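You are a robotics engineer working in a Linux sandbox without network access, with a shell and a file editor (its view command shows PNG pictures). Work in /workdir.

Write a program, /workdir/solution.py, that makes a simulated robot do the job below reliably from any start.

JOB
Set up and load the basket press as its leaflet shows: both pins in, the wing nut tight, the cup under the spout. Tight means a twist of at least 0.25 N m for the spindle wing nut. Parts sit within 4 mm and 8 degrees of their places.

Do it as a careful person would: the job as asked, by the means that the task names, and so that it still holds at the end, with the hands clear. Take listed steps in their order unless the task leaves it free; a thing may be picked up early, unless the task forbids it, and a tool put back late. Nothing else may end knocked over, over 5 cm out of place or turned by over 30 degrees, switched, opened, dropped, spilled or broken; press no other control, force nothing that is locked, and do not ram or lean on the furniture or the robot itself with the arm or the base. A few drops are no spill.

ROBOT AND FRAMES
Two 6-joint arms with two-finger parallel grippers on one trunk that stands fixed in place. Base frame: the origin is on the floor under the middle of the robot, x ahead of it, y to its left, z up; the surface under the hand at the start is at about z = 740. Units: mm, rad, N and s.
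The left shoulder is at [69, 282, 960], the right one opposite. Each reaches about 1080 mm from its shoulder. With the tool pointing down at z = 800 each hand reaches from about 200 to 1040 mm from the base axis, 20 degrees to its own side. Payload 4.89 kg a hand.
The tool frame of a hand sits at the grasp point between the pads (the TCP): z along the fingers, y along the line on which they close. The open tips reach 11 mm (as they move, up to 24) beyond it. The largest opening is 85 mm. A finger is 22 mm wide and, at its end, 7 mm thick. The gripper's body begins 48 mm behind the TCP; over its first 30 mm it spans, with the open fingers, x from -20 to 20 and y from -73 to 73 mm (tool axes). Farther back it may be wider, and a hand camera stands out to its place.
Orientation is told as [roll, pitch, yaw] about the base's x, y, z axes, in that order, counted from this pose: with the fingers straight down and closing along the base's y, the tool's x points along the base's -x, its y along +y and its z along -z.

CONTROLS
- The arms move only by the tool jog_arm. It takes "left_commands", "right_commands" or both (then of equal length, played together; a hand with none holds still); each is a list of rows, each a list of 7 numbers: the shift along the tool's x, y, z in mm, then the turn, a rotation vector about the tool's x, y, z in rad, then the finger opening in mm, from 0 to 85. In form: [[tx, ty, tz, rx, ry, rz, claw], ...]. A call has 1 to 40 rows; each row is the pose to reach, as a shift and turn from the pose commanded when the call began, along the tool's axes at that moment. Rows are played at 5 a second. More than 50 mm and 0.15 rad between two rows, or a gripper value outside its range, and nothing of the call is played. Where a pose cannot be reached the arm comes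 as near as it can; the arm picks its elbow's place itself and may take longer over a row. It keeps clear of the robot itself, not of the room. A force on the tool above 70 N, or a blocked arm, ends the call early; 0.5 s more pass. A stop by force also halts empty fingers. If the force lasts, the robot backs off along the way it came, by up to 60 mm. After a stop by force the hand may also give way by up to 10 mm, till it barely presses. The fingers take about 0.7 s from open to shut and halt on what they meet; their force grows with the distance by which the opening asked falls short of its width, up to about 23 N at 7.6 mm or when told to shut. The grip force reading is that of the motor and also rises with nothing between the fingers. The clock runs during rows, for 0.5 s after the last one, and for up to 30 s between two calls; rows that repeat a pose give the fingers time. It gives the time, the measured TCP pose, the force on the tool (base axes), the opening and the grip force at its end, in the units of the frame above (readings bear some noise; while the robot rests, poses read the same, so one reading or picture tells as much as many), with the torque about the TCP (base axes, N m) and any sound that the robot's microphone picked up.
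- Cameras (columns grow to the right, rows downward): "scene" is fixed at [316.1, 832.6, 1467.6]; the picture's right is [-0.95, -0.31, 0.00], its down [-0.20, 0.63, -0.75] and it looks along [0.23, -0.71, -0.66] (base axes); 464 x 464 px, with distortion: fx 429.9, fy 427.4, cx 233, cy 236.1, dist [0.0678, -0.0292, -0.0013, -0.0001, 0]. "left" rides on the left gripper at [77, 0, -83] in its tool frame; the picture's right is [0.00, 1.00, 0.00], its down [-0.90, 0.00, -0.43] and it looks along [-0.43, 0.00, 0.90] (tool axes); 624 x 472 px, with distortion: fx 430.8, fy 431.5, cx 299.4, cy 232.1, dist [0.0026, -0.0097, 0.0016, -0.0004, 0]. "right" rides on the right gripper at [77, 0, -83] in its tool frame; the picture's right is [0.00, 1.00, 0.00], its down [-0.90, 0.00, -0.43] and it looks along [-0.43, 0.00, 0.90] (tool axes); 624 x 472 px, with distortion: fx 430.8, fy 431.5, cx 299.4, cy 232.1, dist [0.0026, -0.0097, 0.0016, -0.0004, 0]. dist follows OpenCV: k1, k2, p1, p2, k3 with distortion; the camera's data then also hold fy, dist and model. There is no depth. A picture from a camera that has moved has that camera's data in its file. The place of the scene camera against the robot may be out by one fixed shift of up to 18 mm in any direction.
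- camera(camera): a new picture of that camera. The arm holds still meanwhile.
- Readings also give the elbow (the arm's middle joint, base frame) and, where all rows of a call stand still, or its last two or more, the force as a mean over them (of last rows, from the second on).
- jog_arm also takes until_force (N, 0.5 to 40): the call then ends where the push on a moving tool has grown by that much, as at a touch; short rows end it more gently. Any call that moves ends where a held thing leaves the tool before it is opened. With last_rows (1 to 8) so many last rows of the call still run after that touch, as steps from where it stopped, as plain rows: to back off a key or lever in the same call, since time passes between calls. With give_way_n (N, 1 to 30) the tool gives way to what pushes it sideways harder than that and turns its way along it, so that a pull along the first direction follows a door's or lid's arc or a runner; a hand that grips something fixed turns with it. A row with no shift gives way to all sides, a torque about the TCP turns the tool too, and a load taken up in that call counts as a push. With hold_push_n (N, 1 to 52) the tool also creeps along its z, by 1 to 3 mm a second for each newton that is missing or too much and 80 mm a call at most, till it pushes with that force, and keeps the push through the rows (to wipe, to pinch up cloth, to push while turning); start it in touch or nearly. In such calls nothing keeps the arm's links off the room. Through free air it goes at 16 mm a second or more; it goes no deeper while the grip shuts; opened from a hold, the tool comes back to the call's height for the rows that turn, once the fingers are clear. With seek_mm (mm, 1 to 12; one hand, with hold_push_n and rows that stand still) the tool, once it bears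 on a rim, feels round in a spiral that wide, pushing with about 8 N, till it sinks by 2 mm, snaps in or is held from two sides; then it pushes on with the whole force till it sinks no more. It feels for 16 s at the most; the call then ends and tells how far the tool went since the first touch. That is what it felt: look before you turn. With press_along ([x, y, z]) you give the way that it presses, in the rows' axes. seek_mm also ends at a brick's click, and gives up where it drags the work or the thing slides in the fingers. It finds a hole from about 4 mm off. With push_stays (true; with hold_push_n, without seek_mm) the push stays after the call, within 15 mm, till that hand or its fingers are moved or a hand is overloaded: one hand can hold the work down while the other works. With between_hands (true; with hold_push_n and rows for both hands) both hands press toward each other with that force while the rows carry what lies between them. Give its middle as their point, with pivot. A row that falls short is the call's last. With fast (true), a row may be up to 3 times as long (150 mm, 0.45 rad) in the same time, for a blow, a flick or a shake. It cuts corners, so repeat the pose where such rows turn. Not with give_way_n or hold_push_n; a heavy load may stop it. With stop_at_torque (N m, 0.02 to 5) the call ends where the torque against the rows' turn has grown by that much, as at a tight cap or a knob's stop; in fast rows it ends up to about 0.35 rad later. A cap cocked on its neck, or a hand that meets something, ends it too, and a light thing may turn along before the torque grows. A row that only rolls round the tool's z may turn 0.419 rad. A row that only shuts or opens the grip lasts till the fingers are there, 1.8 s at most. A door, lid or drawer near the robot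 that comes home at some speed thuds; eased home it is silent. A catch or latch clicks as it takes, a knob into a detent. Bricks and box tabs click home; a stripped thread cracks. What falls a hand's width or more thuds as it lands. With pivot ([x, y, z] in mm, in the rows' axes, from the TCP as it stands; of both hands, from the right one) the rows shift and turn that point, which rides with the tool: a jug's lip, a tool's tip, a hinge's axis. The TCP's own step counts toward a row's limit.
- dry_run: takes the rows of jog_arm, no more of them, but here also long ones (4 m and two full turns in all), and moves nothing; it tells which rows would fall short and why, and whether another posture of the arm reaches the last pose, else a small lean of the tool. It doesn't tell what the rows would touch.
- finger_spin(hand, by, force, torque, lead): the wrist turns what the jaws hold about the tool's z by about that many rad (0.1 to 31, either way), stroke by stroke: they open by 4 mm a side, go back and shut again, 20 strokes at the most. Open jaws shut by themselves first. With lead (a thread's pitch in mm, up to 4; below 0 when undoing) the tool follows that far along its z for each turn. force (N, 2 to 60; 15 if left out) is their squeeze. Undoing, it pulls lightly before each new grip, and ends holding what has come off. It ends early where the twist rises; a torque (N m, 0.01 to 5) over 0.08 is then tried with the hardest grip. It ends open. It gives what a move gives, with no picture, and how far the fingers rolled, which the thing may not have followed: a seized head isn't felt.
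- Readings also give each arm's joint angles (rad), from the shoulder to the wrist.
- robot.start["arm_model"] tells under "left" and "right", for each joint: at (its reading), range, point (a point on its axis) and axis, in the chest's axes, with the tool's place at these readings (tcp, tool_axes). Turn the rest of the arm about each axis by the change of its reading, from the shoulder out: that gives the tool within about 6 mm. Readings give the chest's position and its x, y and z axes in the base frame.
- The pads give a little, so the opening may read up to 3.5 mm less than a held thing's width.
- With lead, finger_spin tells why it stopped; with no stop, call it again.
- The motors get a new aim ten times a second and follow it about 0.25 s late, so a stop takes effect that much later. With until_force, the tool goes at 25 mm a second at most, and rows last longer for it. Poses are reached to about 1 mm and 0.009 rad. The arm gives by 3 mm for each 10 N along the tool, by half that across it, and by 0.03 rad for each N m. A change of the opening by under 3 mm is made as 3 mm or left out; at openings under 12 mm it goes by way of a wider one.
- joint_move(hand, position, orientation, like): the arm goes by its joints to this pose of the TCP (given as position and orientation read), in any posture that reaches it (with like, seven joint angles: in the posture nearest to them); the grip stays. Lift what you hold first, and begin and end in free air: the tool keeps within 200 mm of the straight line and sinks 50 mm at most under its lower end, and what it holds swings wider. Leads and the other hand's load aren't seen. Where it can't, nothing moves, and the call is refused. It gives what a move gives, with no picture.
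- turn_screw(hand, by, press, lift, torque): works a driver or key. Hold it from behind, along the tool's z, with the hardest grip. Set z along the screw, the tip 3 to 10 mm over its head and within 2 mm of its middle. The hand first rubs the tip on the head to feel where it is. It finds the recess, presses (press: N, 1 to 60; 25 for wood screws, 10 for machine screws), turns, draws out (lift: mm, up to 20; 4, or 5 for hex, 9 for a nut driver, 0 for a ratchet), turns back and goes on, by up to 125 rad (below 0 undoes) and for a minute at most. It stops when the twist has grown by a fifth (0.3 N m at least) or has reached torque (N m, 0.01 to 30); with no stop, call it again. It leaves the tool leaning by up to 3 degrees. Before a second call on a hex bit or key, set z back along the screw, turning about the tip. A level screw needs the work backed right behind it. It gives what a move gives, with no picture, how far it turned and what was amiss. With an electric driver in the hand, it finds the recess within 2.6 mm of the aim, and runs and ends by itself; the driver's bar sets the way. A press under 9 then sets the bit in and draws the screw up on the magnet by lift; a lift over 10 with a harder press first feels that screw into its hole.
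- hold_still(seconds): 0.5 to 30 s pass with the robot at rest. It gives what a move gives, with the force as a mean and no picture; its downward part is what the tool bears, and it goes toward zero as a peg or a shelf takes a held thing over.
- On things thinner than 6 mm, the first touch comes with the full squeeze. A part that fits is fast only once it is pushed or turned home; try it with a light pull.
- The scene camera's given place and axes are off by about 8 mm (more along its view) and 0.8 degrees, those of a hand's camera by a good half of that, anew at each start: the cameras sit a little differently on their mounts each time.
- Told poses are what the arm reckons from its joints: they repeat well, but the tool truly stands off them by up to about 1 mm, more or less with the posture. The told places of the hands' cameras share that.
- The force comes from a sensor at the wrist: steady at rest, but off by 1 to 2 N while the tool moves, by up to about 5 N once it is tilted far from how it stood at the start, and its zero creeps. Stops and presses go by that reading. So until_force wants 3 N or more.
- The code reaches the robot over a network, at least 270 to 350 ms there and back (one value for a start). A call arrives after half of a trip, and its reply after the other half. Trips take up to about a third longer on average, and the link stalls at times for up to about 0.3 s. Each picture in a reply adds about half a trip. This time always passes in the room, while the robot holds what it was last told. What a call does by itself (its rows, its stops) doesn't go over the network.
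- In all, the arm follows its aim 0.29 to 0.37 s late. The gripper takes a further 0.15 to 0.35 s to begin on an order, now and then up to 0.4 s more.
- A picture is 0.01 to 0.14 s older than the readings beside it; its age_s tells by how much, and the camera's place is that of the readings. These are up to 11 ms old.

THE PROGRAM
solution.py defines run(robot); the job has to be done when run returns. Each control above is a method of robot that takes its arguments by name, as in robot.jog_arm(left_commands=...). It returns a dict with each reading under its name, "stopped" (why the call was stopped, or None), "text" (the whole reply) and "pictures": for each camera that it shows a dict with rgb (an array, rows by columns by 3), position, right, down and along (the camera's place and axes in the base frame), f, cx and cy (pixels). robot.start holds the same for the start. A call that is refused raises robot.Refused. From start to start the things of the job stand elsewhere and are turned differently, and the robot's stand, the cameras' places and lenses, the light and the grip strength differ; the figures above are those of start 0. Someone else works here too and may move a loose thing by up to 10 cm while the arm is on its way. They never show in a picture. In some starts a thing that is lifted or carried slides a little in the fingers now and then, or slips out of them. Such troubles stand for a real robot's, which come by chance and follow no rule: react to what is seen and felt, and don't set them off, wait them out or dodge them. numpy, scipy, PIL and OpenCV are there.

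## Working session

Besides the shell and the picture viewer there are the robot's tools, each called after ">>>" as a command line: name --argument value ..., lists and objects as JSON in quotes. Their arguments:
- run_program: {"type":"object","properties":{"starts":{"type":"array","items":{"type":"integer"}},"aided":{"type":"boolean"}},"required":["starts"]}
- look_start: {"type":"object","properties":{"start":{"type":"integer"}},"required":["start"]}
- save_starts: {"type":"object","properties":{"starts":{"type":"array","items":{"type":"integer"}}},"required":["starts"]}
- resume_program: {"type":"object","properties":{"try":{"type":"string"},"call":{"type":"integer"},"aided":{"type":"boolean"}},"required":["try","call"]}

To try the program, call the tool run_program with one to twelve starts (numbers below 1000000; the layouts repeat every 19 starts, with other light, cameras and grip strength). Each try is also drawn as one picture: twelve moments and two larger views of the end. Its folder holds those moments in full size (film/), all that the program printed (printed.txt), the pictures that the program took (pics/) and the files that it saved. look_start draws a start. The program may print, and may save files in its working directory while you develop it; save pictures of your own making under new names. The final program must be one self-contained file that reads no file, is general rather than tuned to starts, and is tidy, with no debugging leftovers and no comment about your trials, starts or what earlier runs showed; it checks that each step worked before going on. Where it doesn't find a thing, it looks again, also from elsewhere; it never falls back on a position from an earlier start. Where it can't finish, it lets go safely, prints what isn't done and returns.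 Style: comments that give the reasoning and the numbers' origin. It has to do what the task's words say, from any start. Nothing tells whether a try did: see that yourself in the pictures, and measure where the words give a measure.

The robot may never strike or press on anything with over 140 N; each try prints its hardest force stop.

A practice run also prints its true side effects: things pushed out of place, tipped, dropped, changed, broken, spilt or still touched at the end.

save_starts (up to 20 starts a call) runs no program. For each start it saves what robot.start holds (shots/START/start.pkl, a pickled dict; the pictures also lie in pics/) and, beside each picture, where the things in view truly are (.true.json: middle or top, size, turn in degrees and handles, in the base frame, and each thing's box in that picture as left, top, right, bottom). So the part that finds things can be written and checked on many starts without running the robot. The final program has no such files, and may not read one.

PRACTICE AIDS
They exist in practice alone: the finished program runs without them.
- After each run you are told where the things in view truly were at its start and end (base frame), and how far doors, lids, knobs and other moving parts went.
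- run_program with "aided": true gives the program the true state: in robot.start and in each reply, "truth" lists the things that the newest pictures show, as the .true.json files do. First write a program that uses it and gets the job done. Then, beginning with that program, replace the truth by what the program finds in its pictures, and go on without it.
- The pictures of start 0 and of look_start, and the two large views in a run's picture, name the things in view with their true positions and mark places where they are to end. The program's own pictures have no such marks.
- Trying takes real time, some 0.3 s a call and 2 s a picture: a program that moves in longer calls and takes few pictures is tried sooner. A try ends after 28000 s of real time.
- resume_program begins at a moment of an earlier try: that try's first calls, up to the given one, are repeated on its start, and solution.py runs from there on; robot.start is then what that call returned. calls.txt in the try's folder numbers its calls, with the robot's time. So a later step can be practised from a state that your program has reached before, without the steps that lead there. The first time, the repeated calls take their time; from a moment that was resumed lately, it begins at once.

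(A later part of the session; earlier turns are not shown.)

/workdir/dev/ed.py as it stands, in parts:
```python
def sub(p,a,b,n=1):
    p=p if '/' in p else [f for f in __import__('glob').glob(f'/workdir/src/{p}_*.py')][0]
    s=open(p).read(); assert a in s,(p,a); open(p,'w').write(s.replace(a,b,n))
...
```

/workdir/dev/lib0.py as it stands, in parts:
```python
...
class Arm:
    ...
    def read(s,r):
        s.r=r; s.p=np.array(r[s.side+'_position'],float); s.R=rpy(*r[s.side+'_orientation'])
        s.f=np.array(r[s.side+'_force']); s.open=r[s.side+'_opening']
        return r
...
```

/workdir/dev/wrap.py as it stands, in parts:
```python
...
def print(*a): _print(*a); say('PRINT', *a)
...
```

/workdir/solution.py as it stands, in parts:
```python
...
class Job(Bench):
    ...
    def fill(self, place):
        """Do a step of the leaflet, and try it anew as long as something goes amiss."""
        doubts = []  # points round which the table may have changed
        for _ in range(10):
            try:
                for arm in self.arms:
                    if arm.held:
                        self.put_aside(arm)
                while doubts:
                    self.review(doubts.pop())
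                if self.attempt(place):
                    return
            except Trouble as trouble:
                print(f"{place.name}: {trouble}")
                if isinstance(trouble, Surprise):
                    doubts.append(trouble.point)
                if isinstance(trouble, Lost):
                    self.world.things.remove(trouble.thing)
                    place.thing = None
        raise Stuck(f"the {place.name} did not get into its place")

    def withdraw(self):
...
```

```bash
cd /workdir; cat dev/wrap.py dev/build.py dev/L.py dev/t9.py dev/t10.py dev/map.py dev/ed.py dev/fake.py dev/tr.py
```

```text
# ---------------- development wrapper (never part of the final file) ----------------
import pickle, time as _time, traceback, base64, zlib, os
np.set_printoptions(precision=2, suppress=True, linewidth=200)
LOG = []; TRUTH = {}; STATE = dict(calls=0, clock=0)
class Spy:
    def __init__(s, r): s.r = r; s.start = r.start; s.Refused = r.Refused
    def __getattr__(s, name):
        def call(**k):
            rep = getattr(s.r, name)(**k); STATE['calls'] += 1
            STATE['clock'] = rep.get('clock', STATE['clock'])
            if rep.get('truth') is not None and name == 'camera': TRUTH['now'] = rep['truth']
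            LOG.append((name, k, {a: b for a, b in rep.items() if a != 'text' or rep.get('stopped')}))
            if name != 'camera':
                side = 'left' if 'left_commands' in k or k.get('hand') == 'left' else 'right'
                snd = [l for l in rep['text'].splitlines() if 'sound' in l.lower() or 'heard' in l.lower()]
                if rep['stopped'] or snd or VERBOSE:
                    say('   ', name, side, len(k.get(side + '_commands', ())), {a: b for a, b in k.items() if 'commands' not in a}, np.array(rep[side + '_position']), 'F', np.array(rep[side + '_force']), 'T', np.array(rep[side + '_wrist_torque']), 'op', rep[side + '_opening'], rep[side + '_grasp_force'], (rep['stopped'] or '')[:70], *snd)
            return rep
        return call
_print = print; TRACE = open('trace.txt', 'w')
def say(*a): _print(' '.join(' '.join(map(str, (f"[{STATE['calls']} {STATE['clock']:.0f}s]", *a))).replace('np.float64', '').replace('array', '').split()), file=TRACE, flush=True)
def print(*a): _print(*a); say('PRINT', *a)
def brief(T): return f"{T[:3,3]} {np.degrees(turn_of(T))}"
NAMES = {id(k.shape): k.name for k in STOCK}; NAMES[id(PRESS)] = 'press'; NAMES[id(EASEL)] = 'easel'
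FITS = []; QUIET = [False]
_fit = fit
def fit(shape, guess, views, spread, others=(), axes=None):
    T, s = _fit(shape, guess, views, spread, others, axes)
    if views and not QUIET[0] and not (shape is NUT and s < 0.5 and len(others)):
        say('  fit', NAMES.get(id(shape)), f'{len(views)}v sup {s:.2f} moved', apply(T, shape.middle) - apply(guess, shape.middle), np.degrees(turn_of(T @ inv(guess))))
        v = views[0]; im = np.clip(v.image, 0, 255).astype(np.uint8)[..., ::-1].copy()
        pts = apply(T, shape.points[shape.seen_from(apply(inv(T), v.eye))]); pts = pts[v.shows(pts, others)]
        for p in np.rint(v.project(pts)).astype(int): im[p[1], p[0]] = (0, 255, 0)
        cv2.imwrite(f"fit_{STATE['calls']:03d}_{len(FITS):03d}_{NAMES.get(id(shape),'x').split()[-1]}.png", im); FITS.append(1)
    return T, s
def quiet(cls, name):
    f = getattr(cls, name)
    def g(*a, **k):
        old = QUIET[0]; QUIET[0] = True
        try: return f(*a, **k)
        finally: QUIET[0] = old
    setattr(cls, name, g)
quiet(Bench, 'survey'); quiet(Chart, 'find')
_calibrate = calibrate
def calibrate(press, views, reaches):
    P, s = _calibrate(press, views, reaches)
    say('calibrate', len(views), f'sup {s:.2f}', brief(P), [(l.offset[:3, 3], l.zeros * 1000) for l in dict.fromkeys(v.lens for v in views)])
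    return P, s
_find = Chart.find
def find(self, kind, others):
    r = _find(self, kind, others); say('  find', kind.name, [(round(q, 2), apply(T, kind.shape.middle).round()) for q, T in r[:3]]); return r
Chart.find = find
def traced(cls, name, show):
    f = getattr(cls, name, None)
    if f is None: return
    def g(*a, **k):
        t = _time.process_time(); r = f(*a, **k); say(name, show(a, r), f'({_time.process_time()-t:.1f}s)'); return r
    setattr(cls, name, g)
traced(Job, 'choose', lambda a, r: f"{a[1].name}: at {r[0].middle.round()} {r[1][0].side} w{r[1][1].width} cost {r[1][1].cost:.2f} lean {np.degrees(np.arccos(-(r[0].pose@r[1][1].tool)[2,2])):.0f} G {brief(r[1][1].tool)} direct {r[2]}")
traced(Job, 'take', lambda a, r: f"opening {a[1].opening} squeeze {a[1].squeeze} force {a[1].force}")
traced(Job, 'touch_down', lambda a, r: f"{r:.2f} force {a[1].force}")
def truth_of(thing):
    key = thing.kind.name.split()[-1] if 'hooped' not in thing.kind.name else thing.kind.name.split()[0]
    c = [t for t in TRUTH.get('now', []) if key in t['name'] and ('pin block' not in t['name'])]
    if not c: return ''
    t = min(c, key=lambda t: np.linalg.norm(thing.middle - t['centre'])); return f"ERR {(thing.middle - t['centre']).round(1)} TRUE {t['centre']} yaw {t['yaw']} tilt {t['tilt']}"
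traced(Job, 'measure', lambda a, r: f"{a[1].name} {brief(inv(a[1].pose) @ r)} err {a[1].error(r)[0]:.1f}mm {np.degrees(a[1].error(r)[1]):.1f}deg " + truth_of(a[1].thing))
traced(Job, 'sits', lambda a, r: f"{a[1].name} {r}")
traced(Job, 'seat', lambda a, r: f"{a[2].name} {r}")
traced(Job, 'see_again', lambda a, r: f"{a[1].middle} " + truth_of(a[1]))
traced(Job, 'see_hold', lambda a, r: f"{a[1].held.middle} slide {brief(a[1].hold @ a[1].grasp.tool)} " + truth_of(a[1].held))
traced(Job, 'thread_pin', lambda a, r: f"{r} left {a[1].tool[2,3]-a[2][2,3]:.1f} force {a[1].force}")
traced(Job, 'review', lambda a, r: f"{a[1]}")
traced(Job, 'search', lambda a, r: f"{a[1].name}")
traced(Wrench, 'pull_tight', lambda a, r: f'{r} level {a[0].level:.1f} ' + str([l[2][a[0].arm.side + '_wrist_torque'][2] for l in LOG[-14:]]))
traced(Job, 'put_aside', lambda a, r: "")
traced(Bench, 'survey', lambda a, r: [(t.middle.round(), round(np.degrees(yaw_of(t.pose @ inv(EASEL_REST))))) for t in a[0].world.things if t.shape is EASEL])
def dump_state(job):
    kinds = list(STOCK); w = job.world
    return dict(table=w.table, things=[(kinds.index(t.kind) if t.kind else 'P' if t.shape is PRESS else 'E', t.pose, t.margin, job.places.index(t.place) if t.place else None) for t in w.things],
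                lens=[(vars(a.lens), a.mount) for a in job.arms], plan=[x.astype(np.float32) for x in job.floor_plan], calls=STATE['calls'], start={k: v for k, v in job.arms[0].robot.start.items() if k in ('arm_model', 'chest position', 'chest axes')})
def load_state(job, S):
    kinds = list(STOCK); w = job.world; w.table = S['table']; w.unseen = 0; w.things = []
    for k, T, m, p in S['things']:
        t = Thing(PRESS if k == 'P' else EASEL if k == 'E' else kinds[k].shape, T, None if isinstance(k, str) else kinds[k], m)
        if p is not None: t.place = job.places[p]; job.places[p].thing = t; t.place.done = True
        w.things.append(t)
    w.press = w.things[0]; job.floor_plan = S['plan']; STATE['calls'] = S['calls']
    for a, (l, mount) in zip(job.arms, S['lens']): vars(a.lens).update(l); a.mount = mount
_run = run
def run(robot):
    robot = Spy(robot); t0 = _time.time()
    class Stop(BaseException): pass
    _fill, _survey = Job.fill, Job.survey
    def fill(job, place, *a):
        k = job.places.index(place)
        if k < FIRST: return
        if k > LAST: raise Stop
        job.arms[0].send([job.arms[0].aim])
        pickle.dump(dump_state(job), open(f'state{k}.pkl', 'wb')); say('=====', k, place.name, f'real {_time.time()-t0:.0f}s')
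        return _fill(job, place, *a)
    Job.fill = fill
    if RESUME:
        S = pickle.loads(zlib.decompress(base64.b64decode(RESUME)))
        pic = dict(rgb=np.zeros((8, 8, 3)), f=1, cx=0, cy=0, right=(1, 0, 0), down=(0, 1, 0), along=(0, 0, 1), position=(0, 0, 0))
        robot.start = {**robot.start, **S['start'], 'pictures': dict(left=pic, right=pic)}
        Job.survey = lambda job: load_state(job, S)
    try: _run(robot)
    except Stop: pass
    except Exception: print(traceback.format_exc()[-1500:])
    finally:
        say(f'end, real {_time.time()-t0:.0f}s cpu {_time.process_time():.0f}s')
        if KEEP: pickle.dump((robot.start, LOG), open('log.pkl', 'wb'))
import sys,glob,base64,zlib,argparse,os
p=argparse.ArgumentParser(); p.add_argument('--last',type=int,default=99); p.add_argument('--resume'); p.add_argument('--first',type=int,default=0)
p.add_argument('--verbose',action='store_true'); p.add_argument('--final',action='store_true'); p.add_argument('--nolog',action='store_true'); p.add_argument('--extra'); a=p.parse_args()
s=''.join(open(f).read() for f in sorted(glob.glob('/workdir/src/[a-z]_*.py')))
if not a.final:
    R=''
    if a.resume:
        import pickle
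        b=open(f'/workdir/runs/{a.resume}/state{a.first}.pkl','rb').read(); R=base64.b64encode(zlib.compress(b)).decode(); print('resume at call',pickle.loads(b)['calls'])
    s+=f'\n\nFIRST={a.first}; LAST={a.last}; VERBOSE={a.verbose}; KEEP={not a.nolog}\nRESUME={R!r}\n'+open('/workdir/dev/wrap.py').read()
    if a.extra: s+=open(a.extra).read()
compile(s,'solution.py','exec'); open('/workdir/solution.py','w').write(s)
# load the sources into one namespace, plus helpers for offline work
import pickle,glob,json,sys,time,os
for _f in sorted(glob.glob('/workdir/src/[a-z]_*.py')): exec(compile(open(_f).read(),_f,'exec'))
np.set_printoptions(precision=2,suppress=True,linewidth=170)
Z66=np.zeros((6,6))
def load_survey(n):
    L=pickle.load(open(f'/workdir/dev/surv/{n}.pkl','rb'))
    lens={s:Lens() for s in('left','right','scene')}
    views=[View(l['pic'],lens[l['side']],Z66,[(FINGER,l['tool']@T) for T in finger_poses(85)] if 'tool' in l else []) for l in L]
    truth={}
    for f in glob.glob(f'/workdir/shots/{n}/pics/*.true.json'):
        for t in json.load(open(f))['things']: truth[(t['name'],tuple(t['centre']))]=t
    for l in L:
        for t in l['truth'] or []: truth[(t['name'],tuple(t['centre']))]=t
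    return views,lens,list(truth.values())
def draw(view,items,scale=1):
    im=cv2.resize(np.clip(view.image,0,255).astype(np.uint8)[...,::-1],None,fx=scale,fy=scale,interpolation=cv2.INTER_CUBIC).copy()
    for shape,T in items:
        idx=shape.seen_from(apply(inv(T),view.eye))
        for p in view.project(apply(T,shape.points[idx])):
            if abs(p).max()<5000: cv2.circle(im,tuple(np.rint((p+.5)*scale-.5).astype(int).tolist()),0 if scale<2 else 1,(0,255,0),-1)
    return im
def tile(ims,cols,out='/workdir/view/a.png',scale=1):
    h=max(i.shape[0] for i in ims); w=max(i.shape[1] for i in ims)
    M=np.zeros((-(-len(ims)//cols)*h,cols*w,3),np.uint8)
    for k,i in enumerate(ims): r,c=divmod(k,cols); M[r*h:r*h+i.shape[0],c*w:c*w+i.shape[1]]=i
    if scale!=1: M=cv2.resize(M,None,fx=scale,fy=scale,interpolation=cv2.INTER_AREA)
    cv2.imwrite(out,M)
def calibrated_survey(n):
    views,lens,truth=load_survey(n)
    P,offs=pickle.load(open('/workdir/dev/surv/cal.pkl','rb'))[n]
    for k in lens: lens[k].offset=offs[k]
    return views,lens,truth,P
def true_pose(t):
    x,y,z=t['centre']; a=np.radians(t['yaw']); n=t['name']
    if 'half' in n and 'board' not in n: return flat(x,y,740,a+np.pi/2)@flat(-26)
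    if 'bag' in n: return flat(x,y,740,a+np.pi/2)@flat(-25.5)
    if 'board' in n: return flat(x,y,740,a+np.pi/2)@flat(-25.5)
    if n=='press block': return flat(x,y,740,a-np.pi/2)
    if n=='basket pin': return flat(x,y,z,a-np.pi/2)@pose(turn=(0,np.pi/2,0))@flat(z=7)
    return flat(x,y,740,a)
class _R: pass
def run_views(name,fresh=False):
    """Every picture of a run as a View (with .call .truth .side .tool .opening), the arms, and the press pose."""
    s,L=pickle.load(open(f'/workdir/runs/{name}/log.pkl','rb')); r=_R(); r.start=s; w=World(740.)
    arms={k:Arm(r,k,w) for k in('left','right')}; arms['left'].other,arms['right'].other=arms['right'],arms['left']
    out=[]
    for i,(n,k,rep) in enumerate(L):
        if n=='camera':
            a=arms[k['camera']]; v=View(rep['pictures'][a.side],a.lens,a.screws,a.fingers()+a.other.fingers())
            v.call,v.truth,v.side,v.told_tool,v.opening=i+1,rep.get('truth'),a.side,a.told,a.opening; out.append(v)
        else:
            for a in arms.values(): a.note(rep)
    f=f'/workdir/runs/{name}/cal.pkl'
    if fresh or not os.path.exists(f):
        V=out[:22]; learn_wood(V[:12],740); P=Chart(V[:12],*AREA,740).matches(THE_PRESS)[0]; P=fit(PRESS,P,V[:12],(5,5,0.01,1e-5,1e-5,0.04))[0]
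        P,s1=calibrate(P,V[:12],(6,3,1.5)); P,s2=calibrate(P,V,(4,2,1,0)); pickle.dump((P,s1,s2,[vars(a.lens) for a in arms.values()]),open(f,'wb'))
    P,s1,s2,ls=pickle.load(open(f,'rb'))
    for a,l in zip(arms.values(),ls): vars(a.lens).update(l)
    for v in out: v.tool=v.lens.correction(v.screws)@v.told_tool
    return out,arms,P,(s1,s2)
exec(open('/workdir/dev/L.py').read())
KS={'silver-hooped basket half':SILVER_HALF,'black-hooped basket half':BLACK_HALF,
'mash bag':MASH_BAG,'half-moon board':HALF_MOON,'thrust plate':THRUST_PLATE,
'spindle wing nut':WING_NUT,'must cup':MUST_CUP,'basket pin':BASKET_PIN,'pin block':PIN_HOLDER,'press block':PRESS_BLOCK}
class R: pass
def make(n):
    views,lens,truth,P=calibrated_survey(n); P[2,3]=740
    r=R(); r.start=pickle.load(open(f'/workdir/shots/{n}/start.pkl','rb'))
    w=World(740.); w.unseen=0; w.press=Thing(PRESS,P); w.things=[w.press]
    for t in truth:
        if 'leaflet' in t['name']: w.things.append(Thing(EASEL,flat(*t['centre'][:2],740,np.radians(t['yaw']+90))@EASEL_REST,margin=3))
        elif t['name'] in KS:
            T=true_pose(t)
            if t['name']=='basket pin': T[2,3]=747
            w.things.append(Thing(KS[t['name']].shape,T,KS[t['name']]))
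    arms=[Arm(r,s,w) for s in('left','right')]; arms[0].other,arms[1].other=arms[1],arms[0]
    return w,arms
if __name__=='__main__':
  for n in map(int,sys.argv[1:]):
    w,arms=make(n); P=w.press.pose; line=f'{n}:'; t0=time.time()
    for pl in leaflet():
        c=[(direct_move(arms,t,[P@v for v in pl.variants],pl),t) for t in w.things if t.kind is pl.kind and not t.place]
        (cost,ch),t=min(c,key=lambda x:x[0][0])
        t.place=pl
        if ch:
            lean=np.degrees(np.arccos(-(t.pose@ch[1].tool)[2,2]))
            line+=f" {pl.name.split()[-1][:3]}:{ch[0].side[0]}{cost:.1f}/{lean:.0f}"
        else: line+=f" {pl.name.split()[-1].upper()}:NONE"
        t.pose=ch[2] if ch else P@pl.pose
    print(line,round(time.time()-t0),flush=True)
from_t9=open("/workdir/dev/t9.py").read(); exec(from_t9[:from_t9.rindex("if __na"+"me__")])
def make_job(n):
    w,arms=make(n); j=Job.__new__(Job); j.world,j.arms,j.places=w,arms,leaflet()
    f=f'/workdir/dev/surv/plan{n}.pkl'
    if not os.path.exists(f):
        views,lens,truth,P=calibrated_survey(n); views=[v for v in views if v.lens is not lens['scene']]; learn_wood(views,740)
        pickle.dump(Chart(views,*AREA,740,[(t.shape,t.pose) for t in w.things if t.shape is EASEL]).bare(),open(f,'wb'))
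    j.floor_plan=pickle.load(open(f,'rb')); return j
if __name__=='__main__':
  for n in map(int,sys.argv[1:]):
    j=make_job(n); P=j.world.press.pose; line=f'{n}:'; t0=time.time()
    for pl in j.places:
        line+=f" {pl.name.split()[-1][:3]}:"
        for k in range(3):
            try: t,(arm,g,T),direct=j.choose(pl)
            except Stuck: t=[t for t in j.world.things if t.kind is pl.kind and not t.place][-1]; line+=f'STUCK{t.middle.round()}'; T=P@pl.pose; break
            line+=f"{arm.side[0]}{taking_cost(arm,t,g):.1f}/{np.degrees(slant_of(t.pose@g.tool)):.0f}"
            if direct: break
            t.pose=T; line+='>'
        t.place=pl; t.pose=T
    print(line,round(time.time()-t0),flush=True)
_s=open("/workdir/dev/t10.py").read(); exec(_s[:_s.rindex("if __na"+"me__")])
def plot(w,c,half=170,s=1.5,label=''):
    im=np.full((int(2*half*s),int(2*half*s),3),255,np.uint8)
    f=lambda p:np.rint(np.c_[(c[1]+half-p[:,1])*s,(c[0]+half-p[:,0])*s]).astype(int)
    for t in w.things:
        P=apply(t.pose,t.shape.points); h=np.clip((P[:,2]-740)/140,0,1)
        for p,k in zip(f(P),h): cv2.circle(im,tuple(p.tolist()),1,(int(255*(1-k)),0,int(255*k)),-1)
    cv2.putText(im,label,(5,15),0,0.5,(0,100,0),1); cv2.rectangle(im,(0,0),im.shape[1::-1],0); return im
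if __name__=='__main__':
    ims=[]
    for n,c in ((1,(751,-79)),(2,(1000,-70)),(2,(755,-425)),(5,(925,-478)),(6,(680,-109)),(12,(944,-166)),(14,(548,-293)),(17,(741,-26)),(18,(685,-320))):
        w,arms=make(n); ims.append(plot(w,c,label=f'{n} {c}'))
    tile(ims,3)
def sub(p,a,b,n=1):
    p=p if '/' in p else [f for f in __import__('glob').glob(f'/workdir/src/{p}_*.py')][0]
    s=open(p).read(); assert a in s,(p,a); open(p,'w').write(s.replace(a,b,n))
def span(p,a,z,b):
    """replace from the start of a up to (not including) z"""
    p=p if '/' in p else [f for f in __import__('glob').glob(f'/workdir/src/{p}_*.py')][0]
    s=open(p).read(); i=s.index(a); j=s.index(z,i+1) if z else len(s); open(p,'w').write(s[:i]+b+s[j:])
# a kinematic stand-in for the robot, to catch plain mistakes before a run
import pickle,sys,numpy as np,runpy
from scipy.spatial.transform import Rotation as Rot
G=runpy.run_path('/workdir/solution.py')
class Fake:
    Refused=RuntimeError
    def __init__(s,n):
        s.start=pickle.load(open(f'/workdir/shots/{n}/start.pkl','rb')); s.r=dict(s.start)
        w=G['World'](740); s.a={k:G['Arm'](s,k,w) for k in('left','right')}; s.rows=0
    def jog_arm(s,**k):
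        for side in s.a:
            if side+'_commands' in k:
                a=s.a[side]; prev=np.eye(4); rows=k[side+'_commands']; assert len(rows)<=40
                for r in rows:
                    D=G['pose'](r[:3],r[3:6]); d,an=G['gap'](prev,D); assert d<=50 and an<=0.15,(d,an); prev=D; s.rows+=1
                a.tool=a.tool@D; q=a.kinematics.solve(a.tool,0)
                s.r[side+'_position']=a.tool[:3,3]; s.r[side+'_orientation']=Rot.from_matrix((a.tool@G['TOOL_DOWN'])[:3,:3]).as_euler('xyz'); s.r[side+'_joint angles']=np.insert(q,2,0)
                print(side,len(rows),a.tool[:3,3].round(),q.round(2))
        return s.r
    def camera(s,camera): return s.start
G['run'](Fake(int(sys.argv[1])))
import pickle,sys
s,L=pickle.load(open(f'/workdir/runs/{sys.argv[1]}/log.pkl','rb'))
key=sys.argv[2]; last=None
for i,(n,k,r) in enumerate(L):
    c=[(t['name'][:6],t['centre'],t['yaw'],t['tilt']) for t in r.get('truth') or [] if key in t['name']]
    if c and c!=last: print(i+1,n,c); last=c
```

```bash
cd /workdir; python dev/map.py; ls shots/1/pics shots/2/pics; nproc; free -g
```

```text
shots/1/pics:
000_left.json
000_left.png
000_left.true.json
000_right.json
000_right.png
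000_right.true.json
000_scene.json
000_scene.png
000_scene.true.json

shots/2/pics:
000_left.json
000_left.png
000_left.true.json
000_right.json
000_right.png
000_right.true.json
000_scene.json
000_scene.png
000_scene.true.json
2
               total        used        free      shared  buff/cache   available
Mem:               3           0           3           0           0           3
Swap:              0           0           0
```

View /workdir/view/a.png

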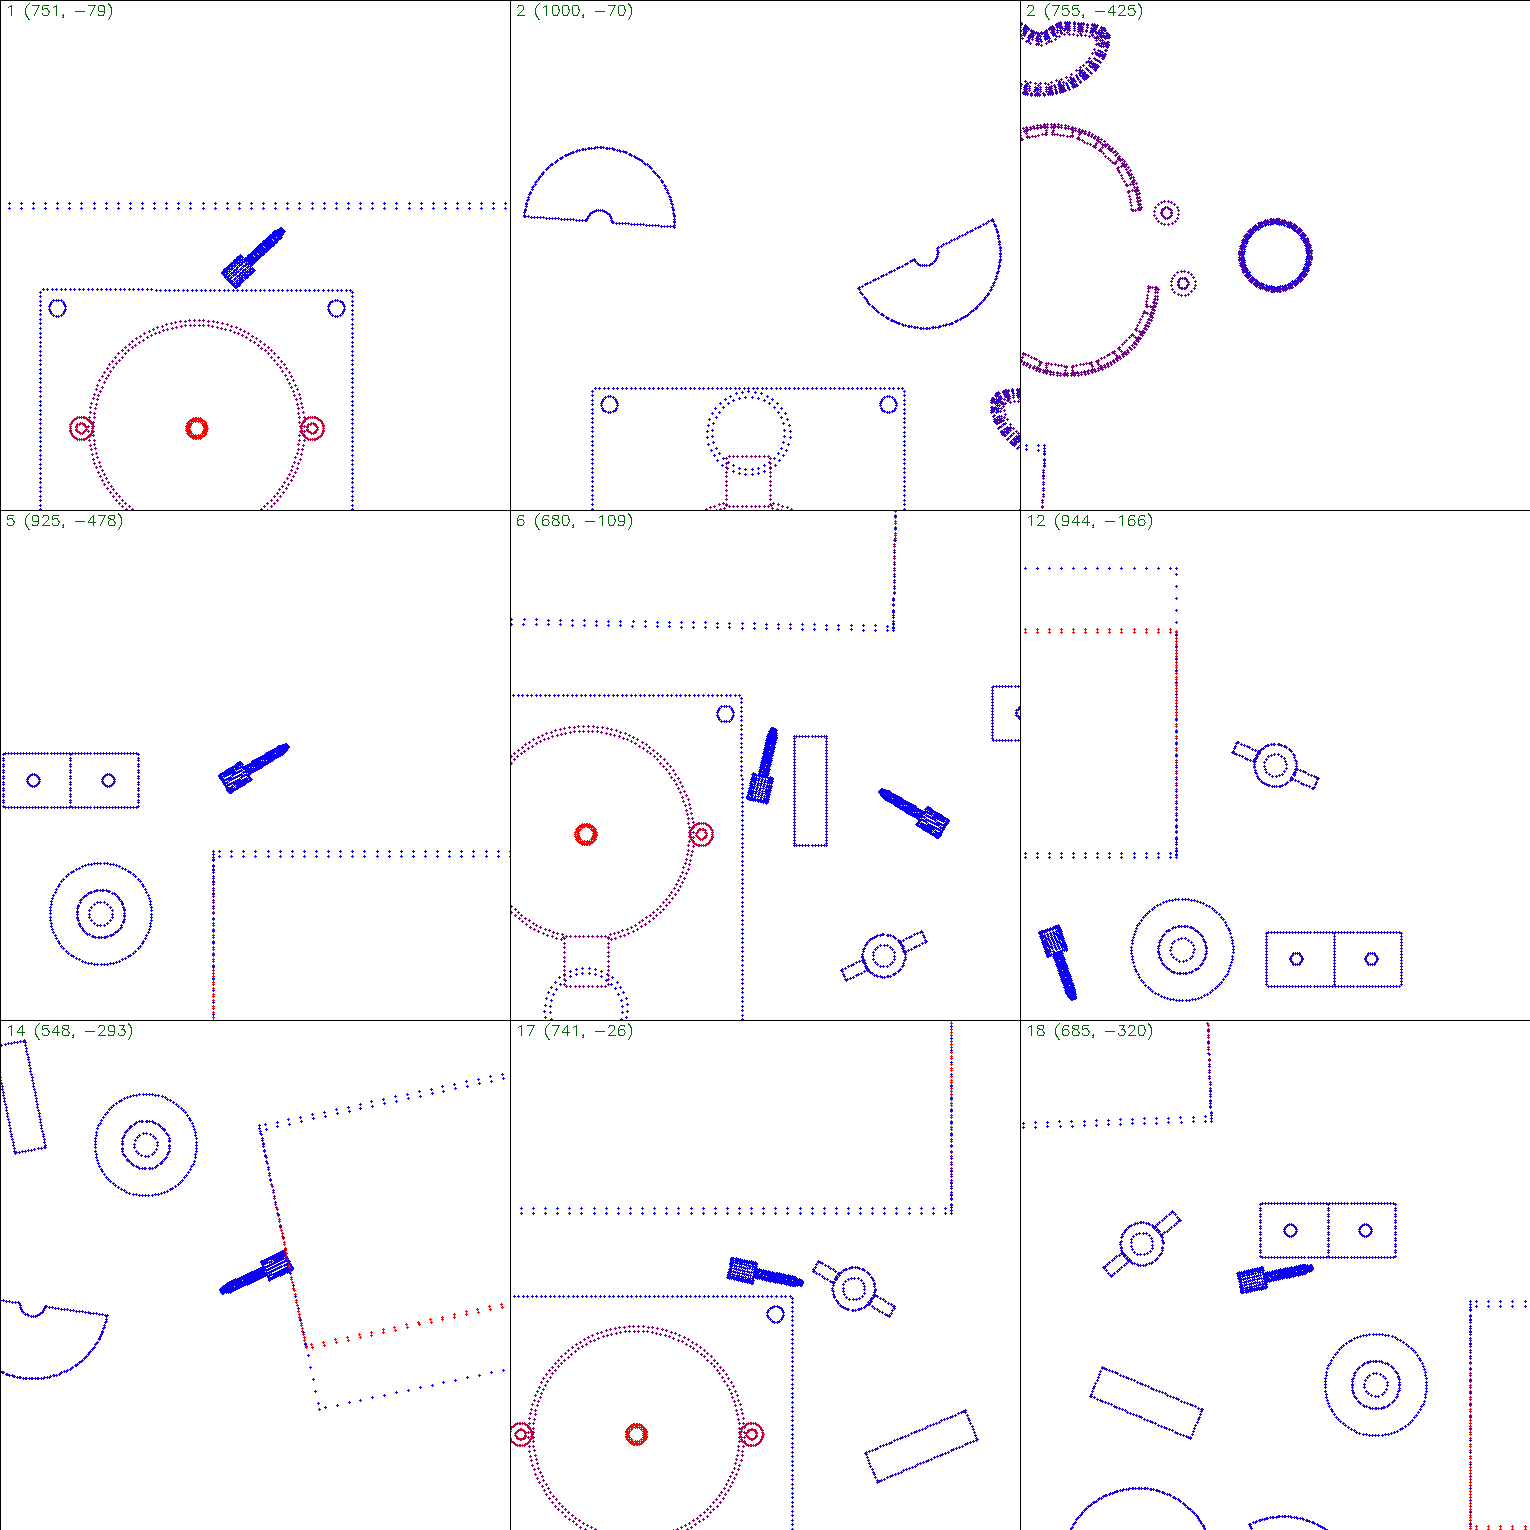

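```bash
cd /workdir; cat > /tmp/e.py <<'E'
exec(open('/workdir/dev/ed.py').read())
sub('j','''                    self.world.things.remove(trouble.thing)
                    place.thing = None
''','''                    self.world.things.remove(trouble.thing)
                    if trouble.thing.place:
                        trouble.thing.place.thing, trouble.thing.place.done = None, False
''')
sub('j','''        doubts = []  # points round which the table may have changed
''','''        doubts = []  # points round which the table may have changed
        self.world.failed.clear()
''')
E
python /tmp/e.py; python dev/build.py; python -c "
import runpy; G=runpy.run_path('/workdir/solution.py'); print('ok')"; rm -f trace.txt; df -h /workdir | tail -1; du -sh runs
```

```text
ok
/dev/vda        252G  3.8G   78G   5% /
2.1G	runs
```

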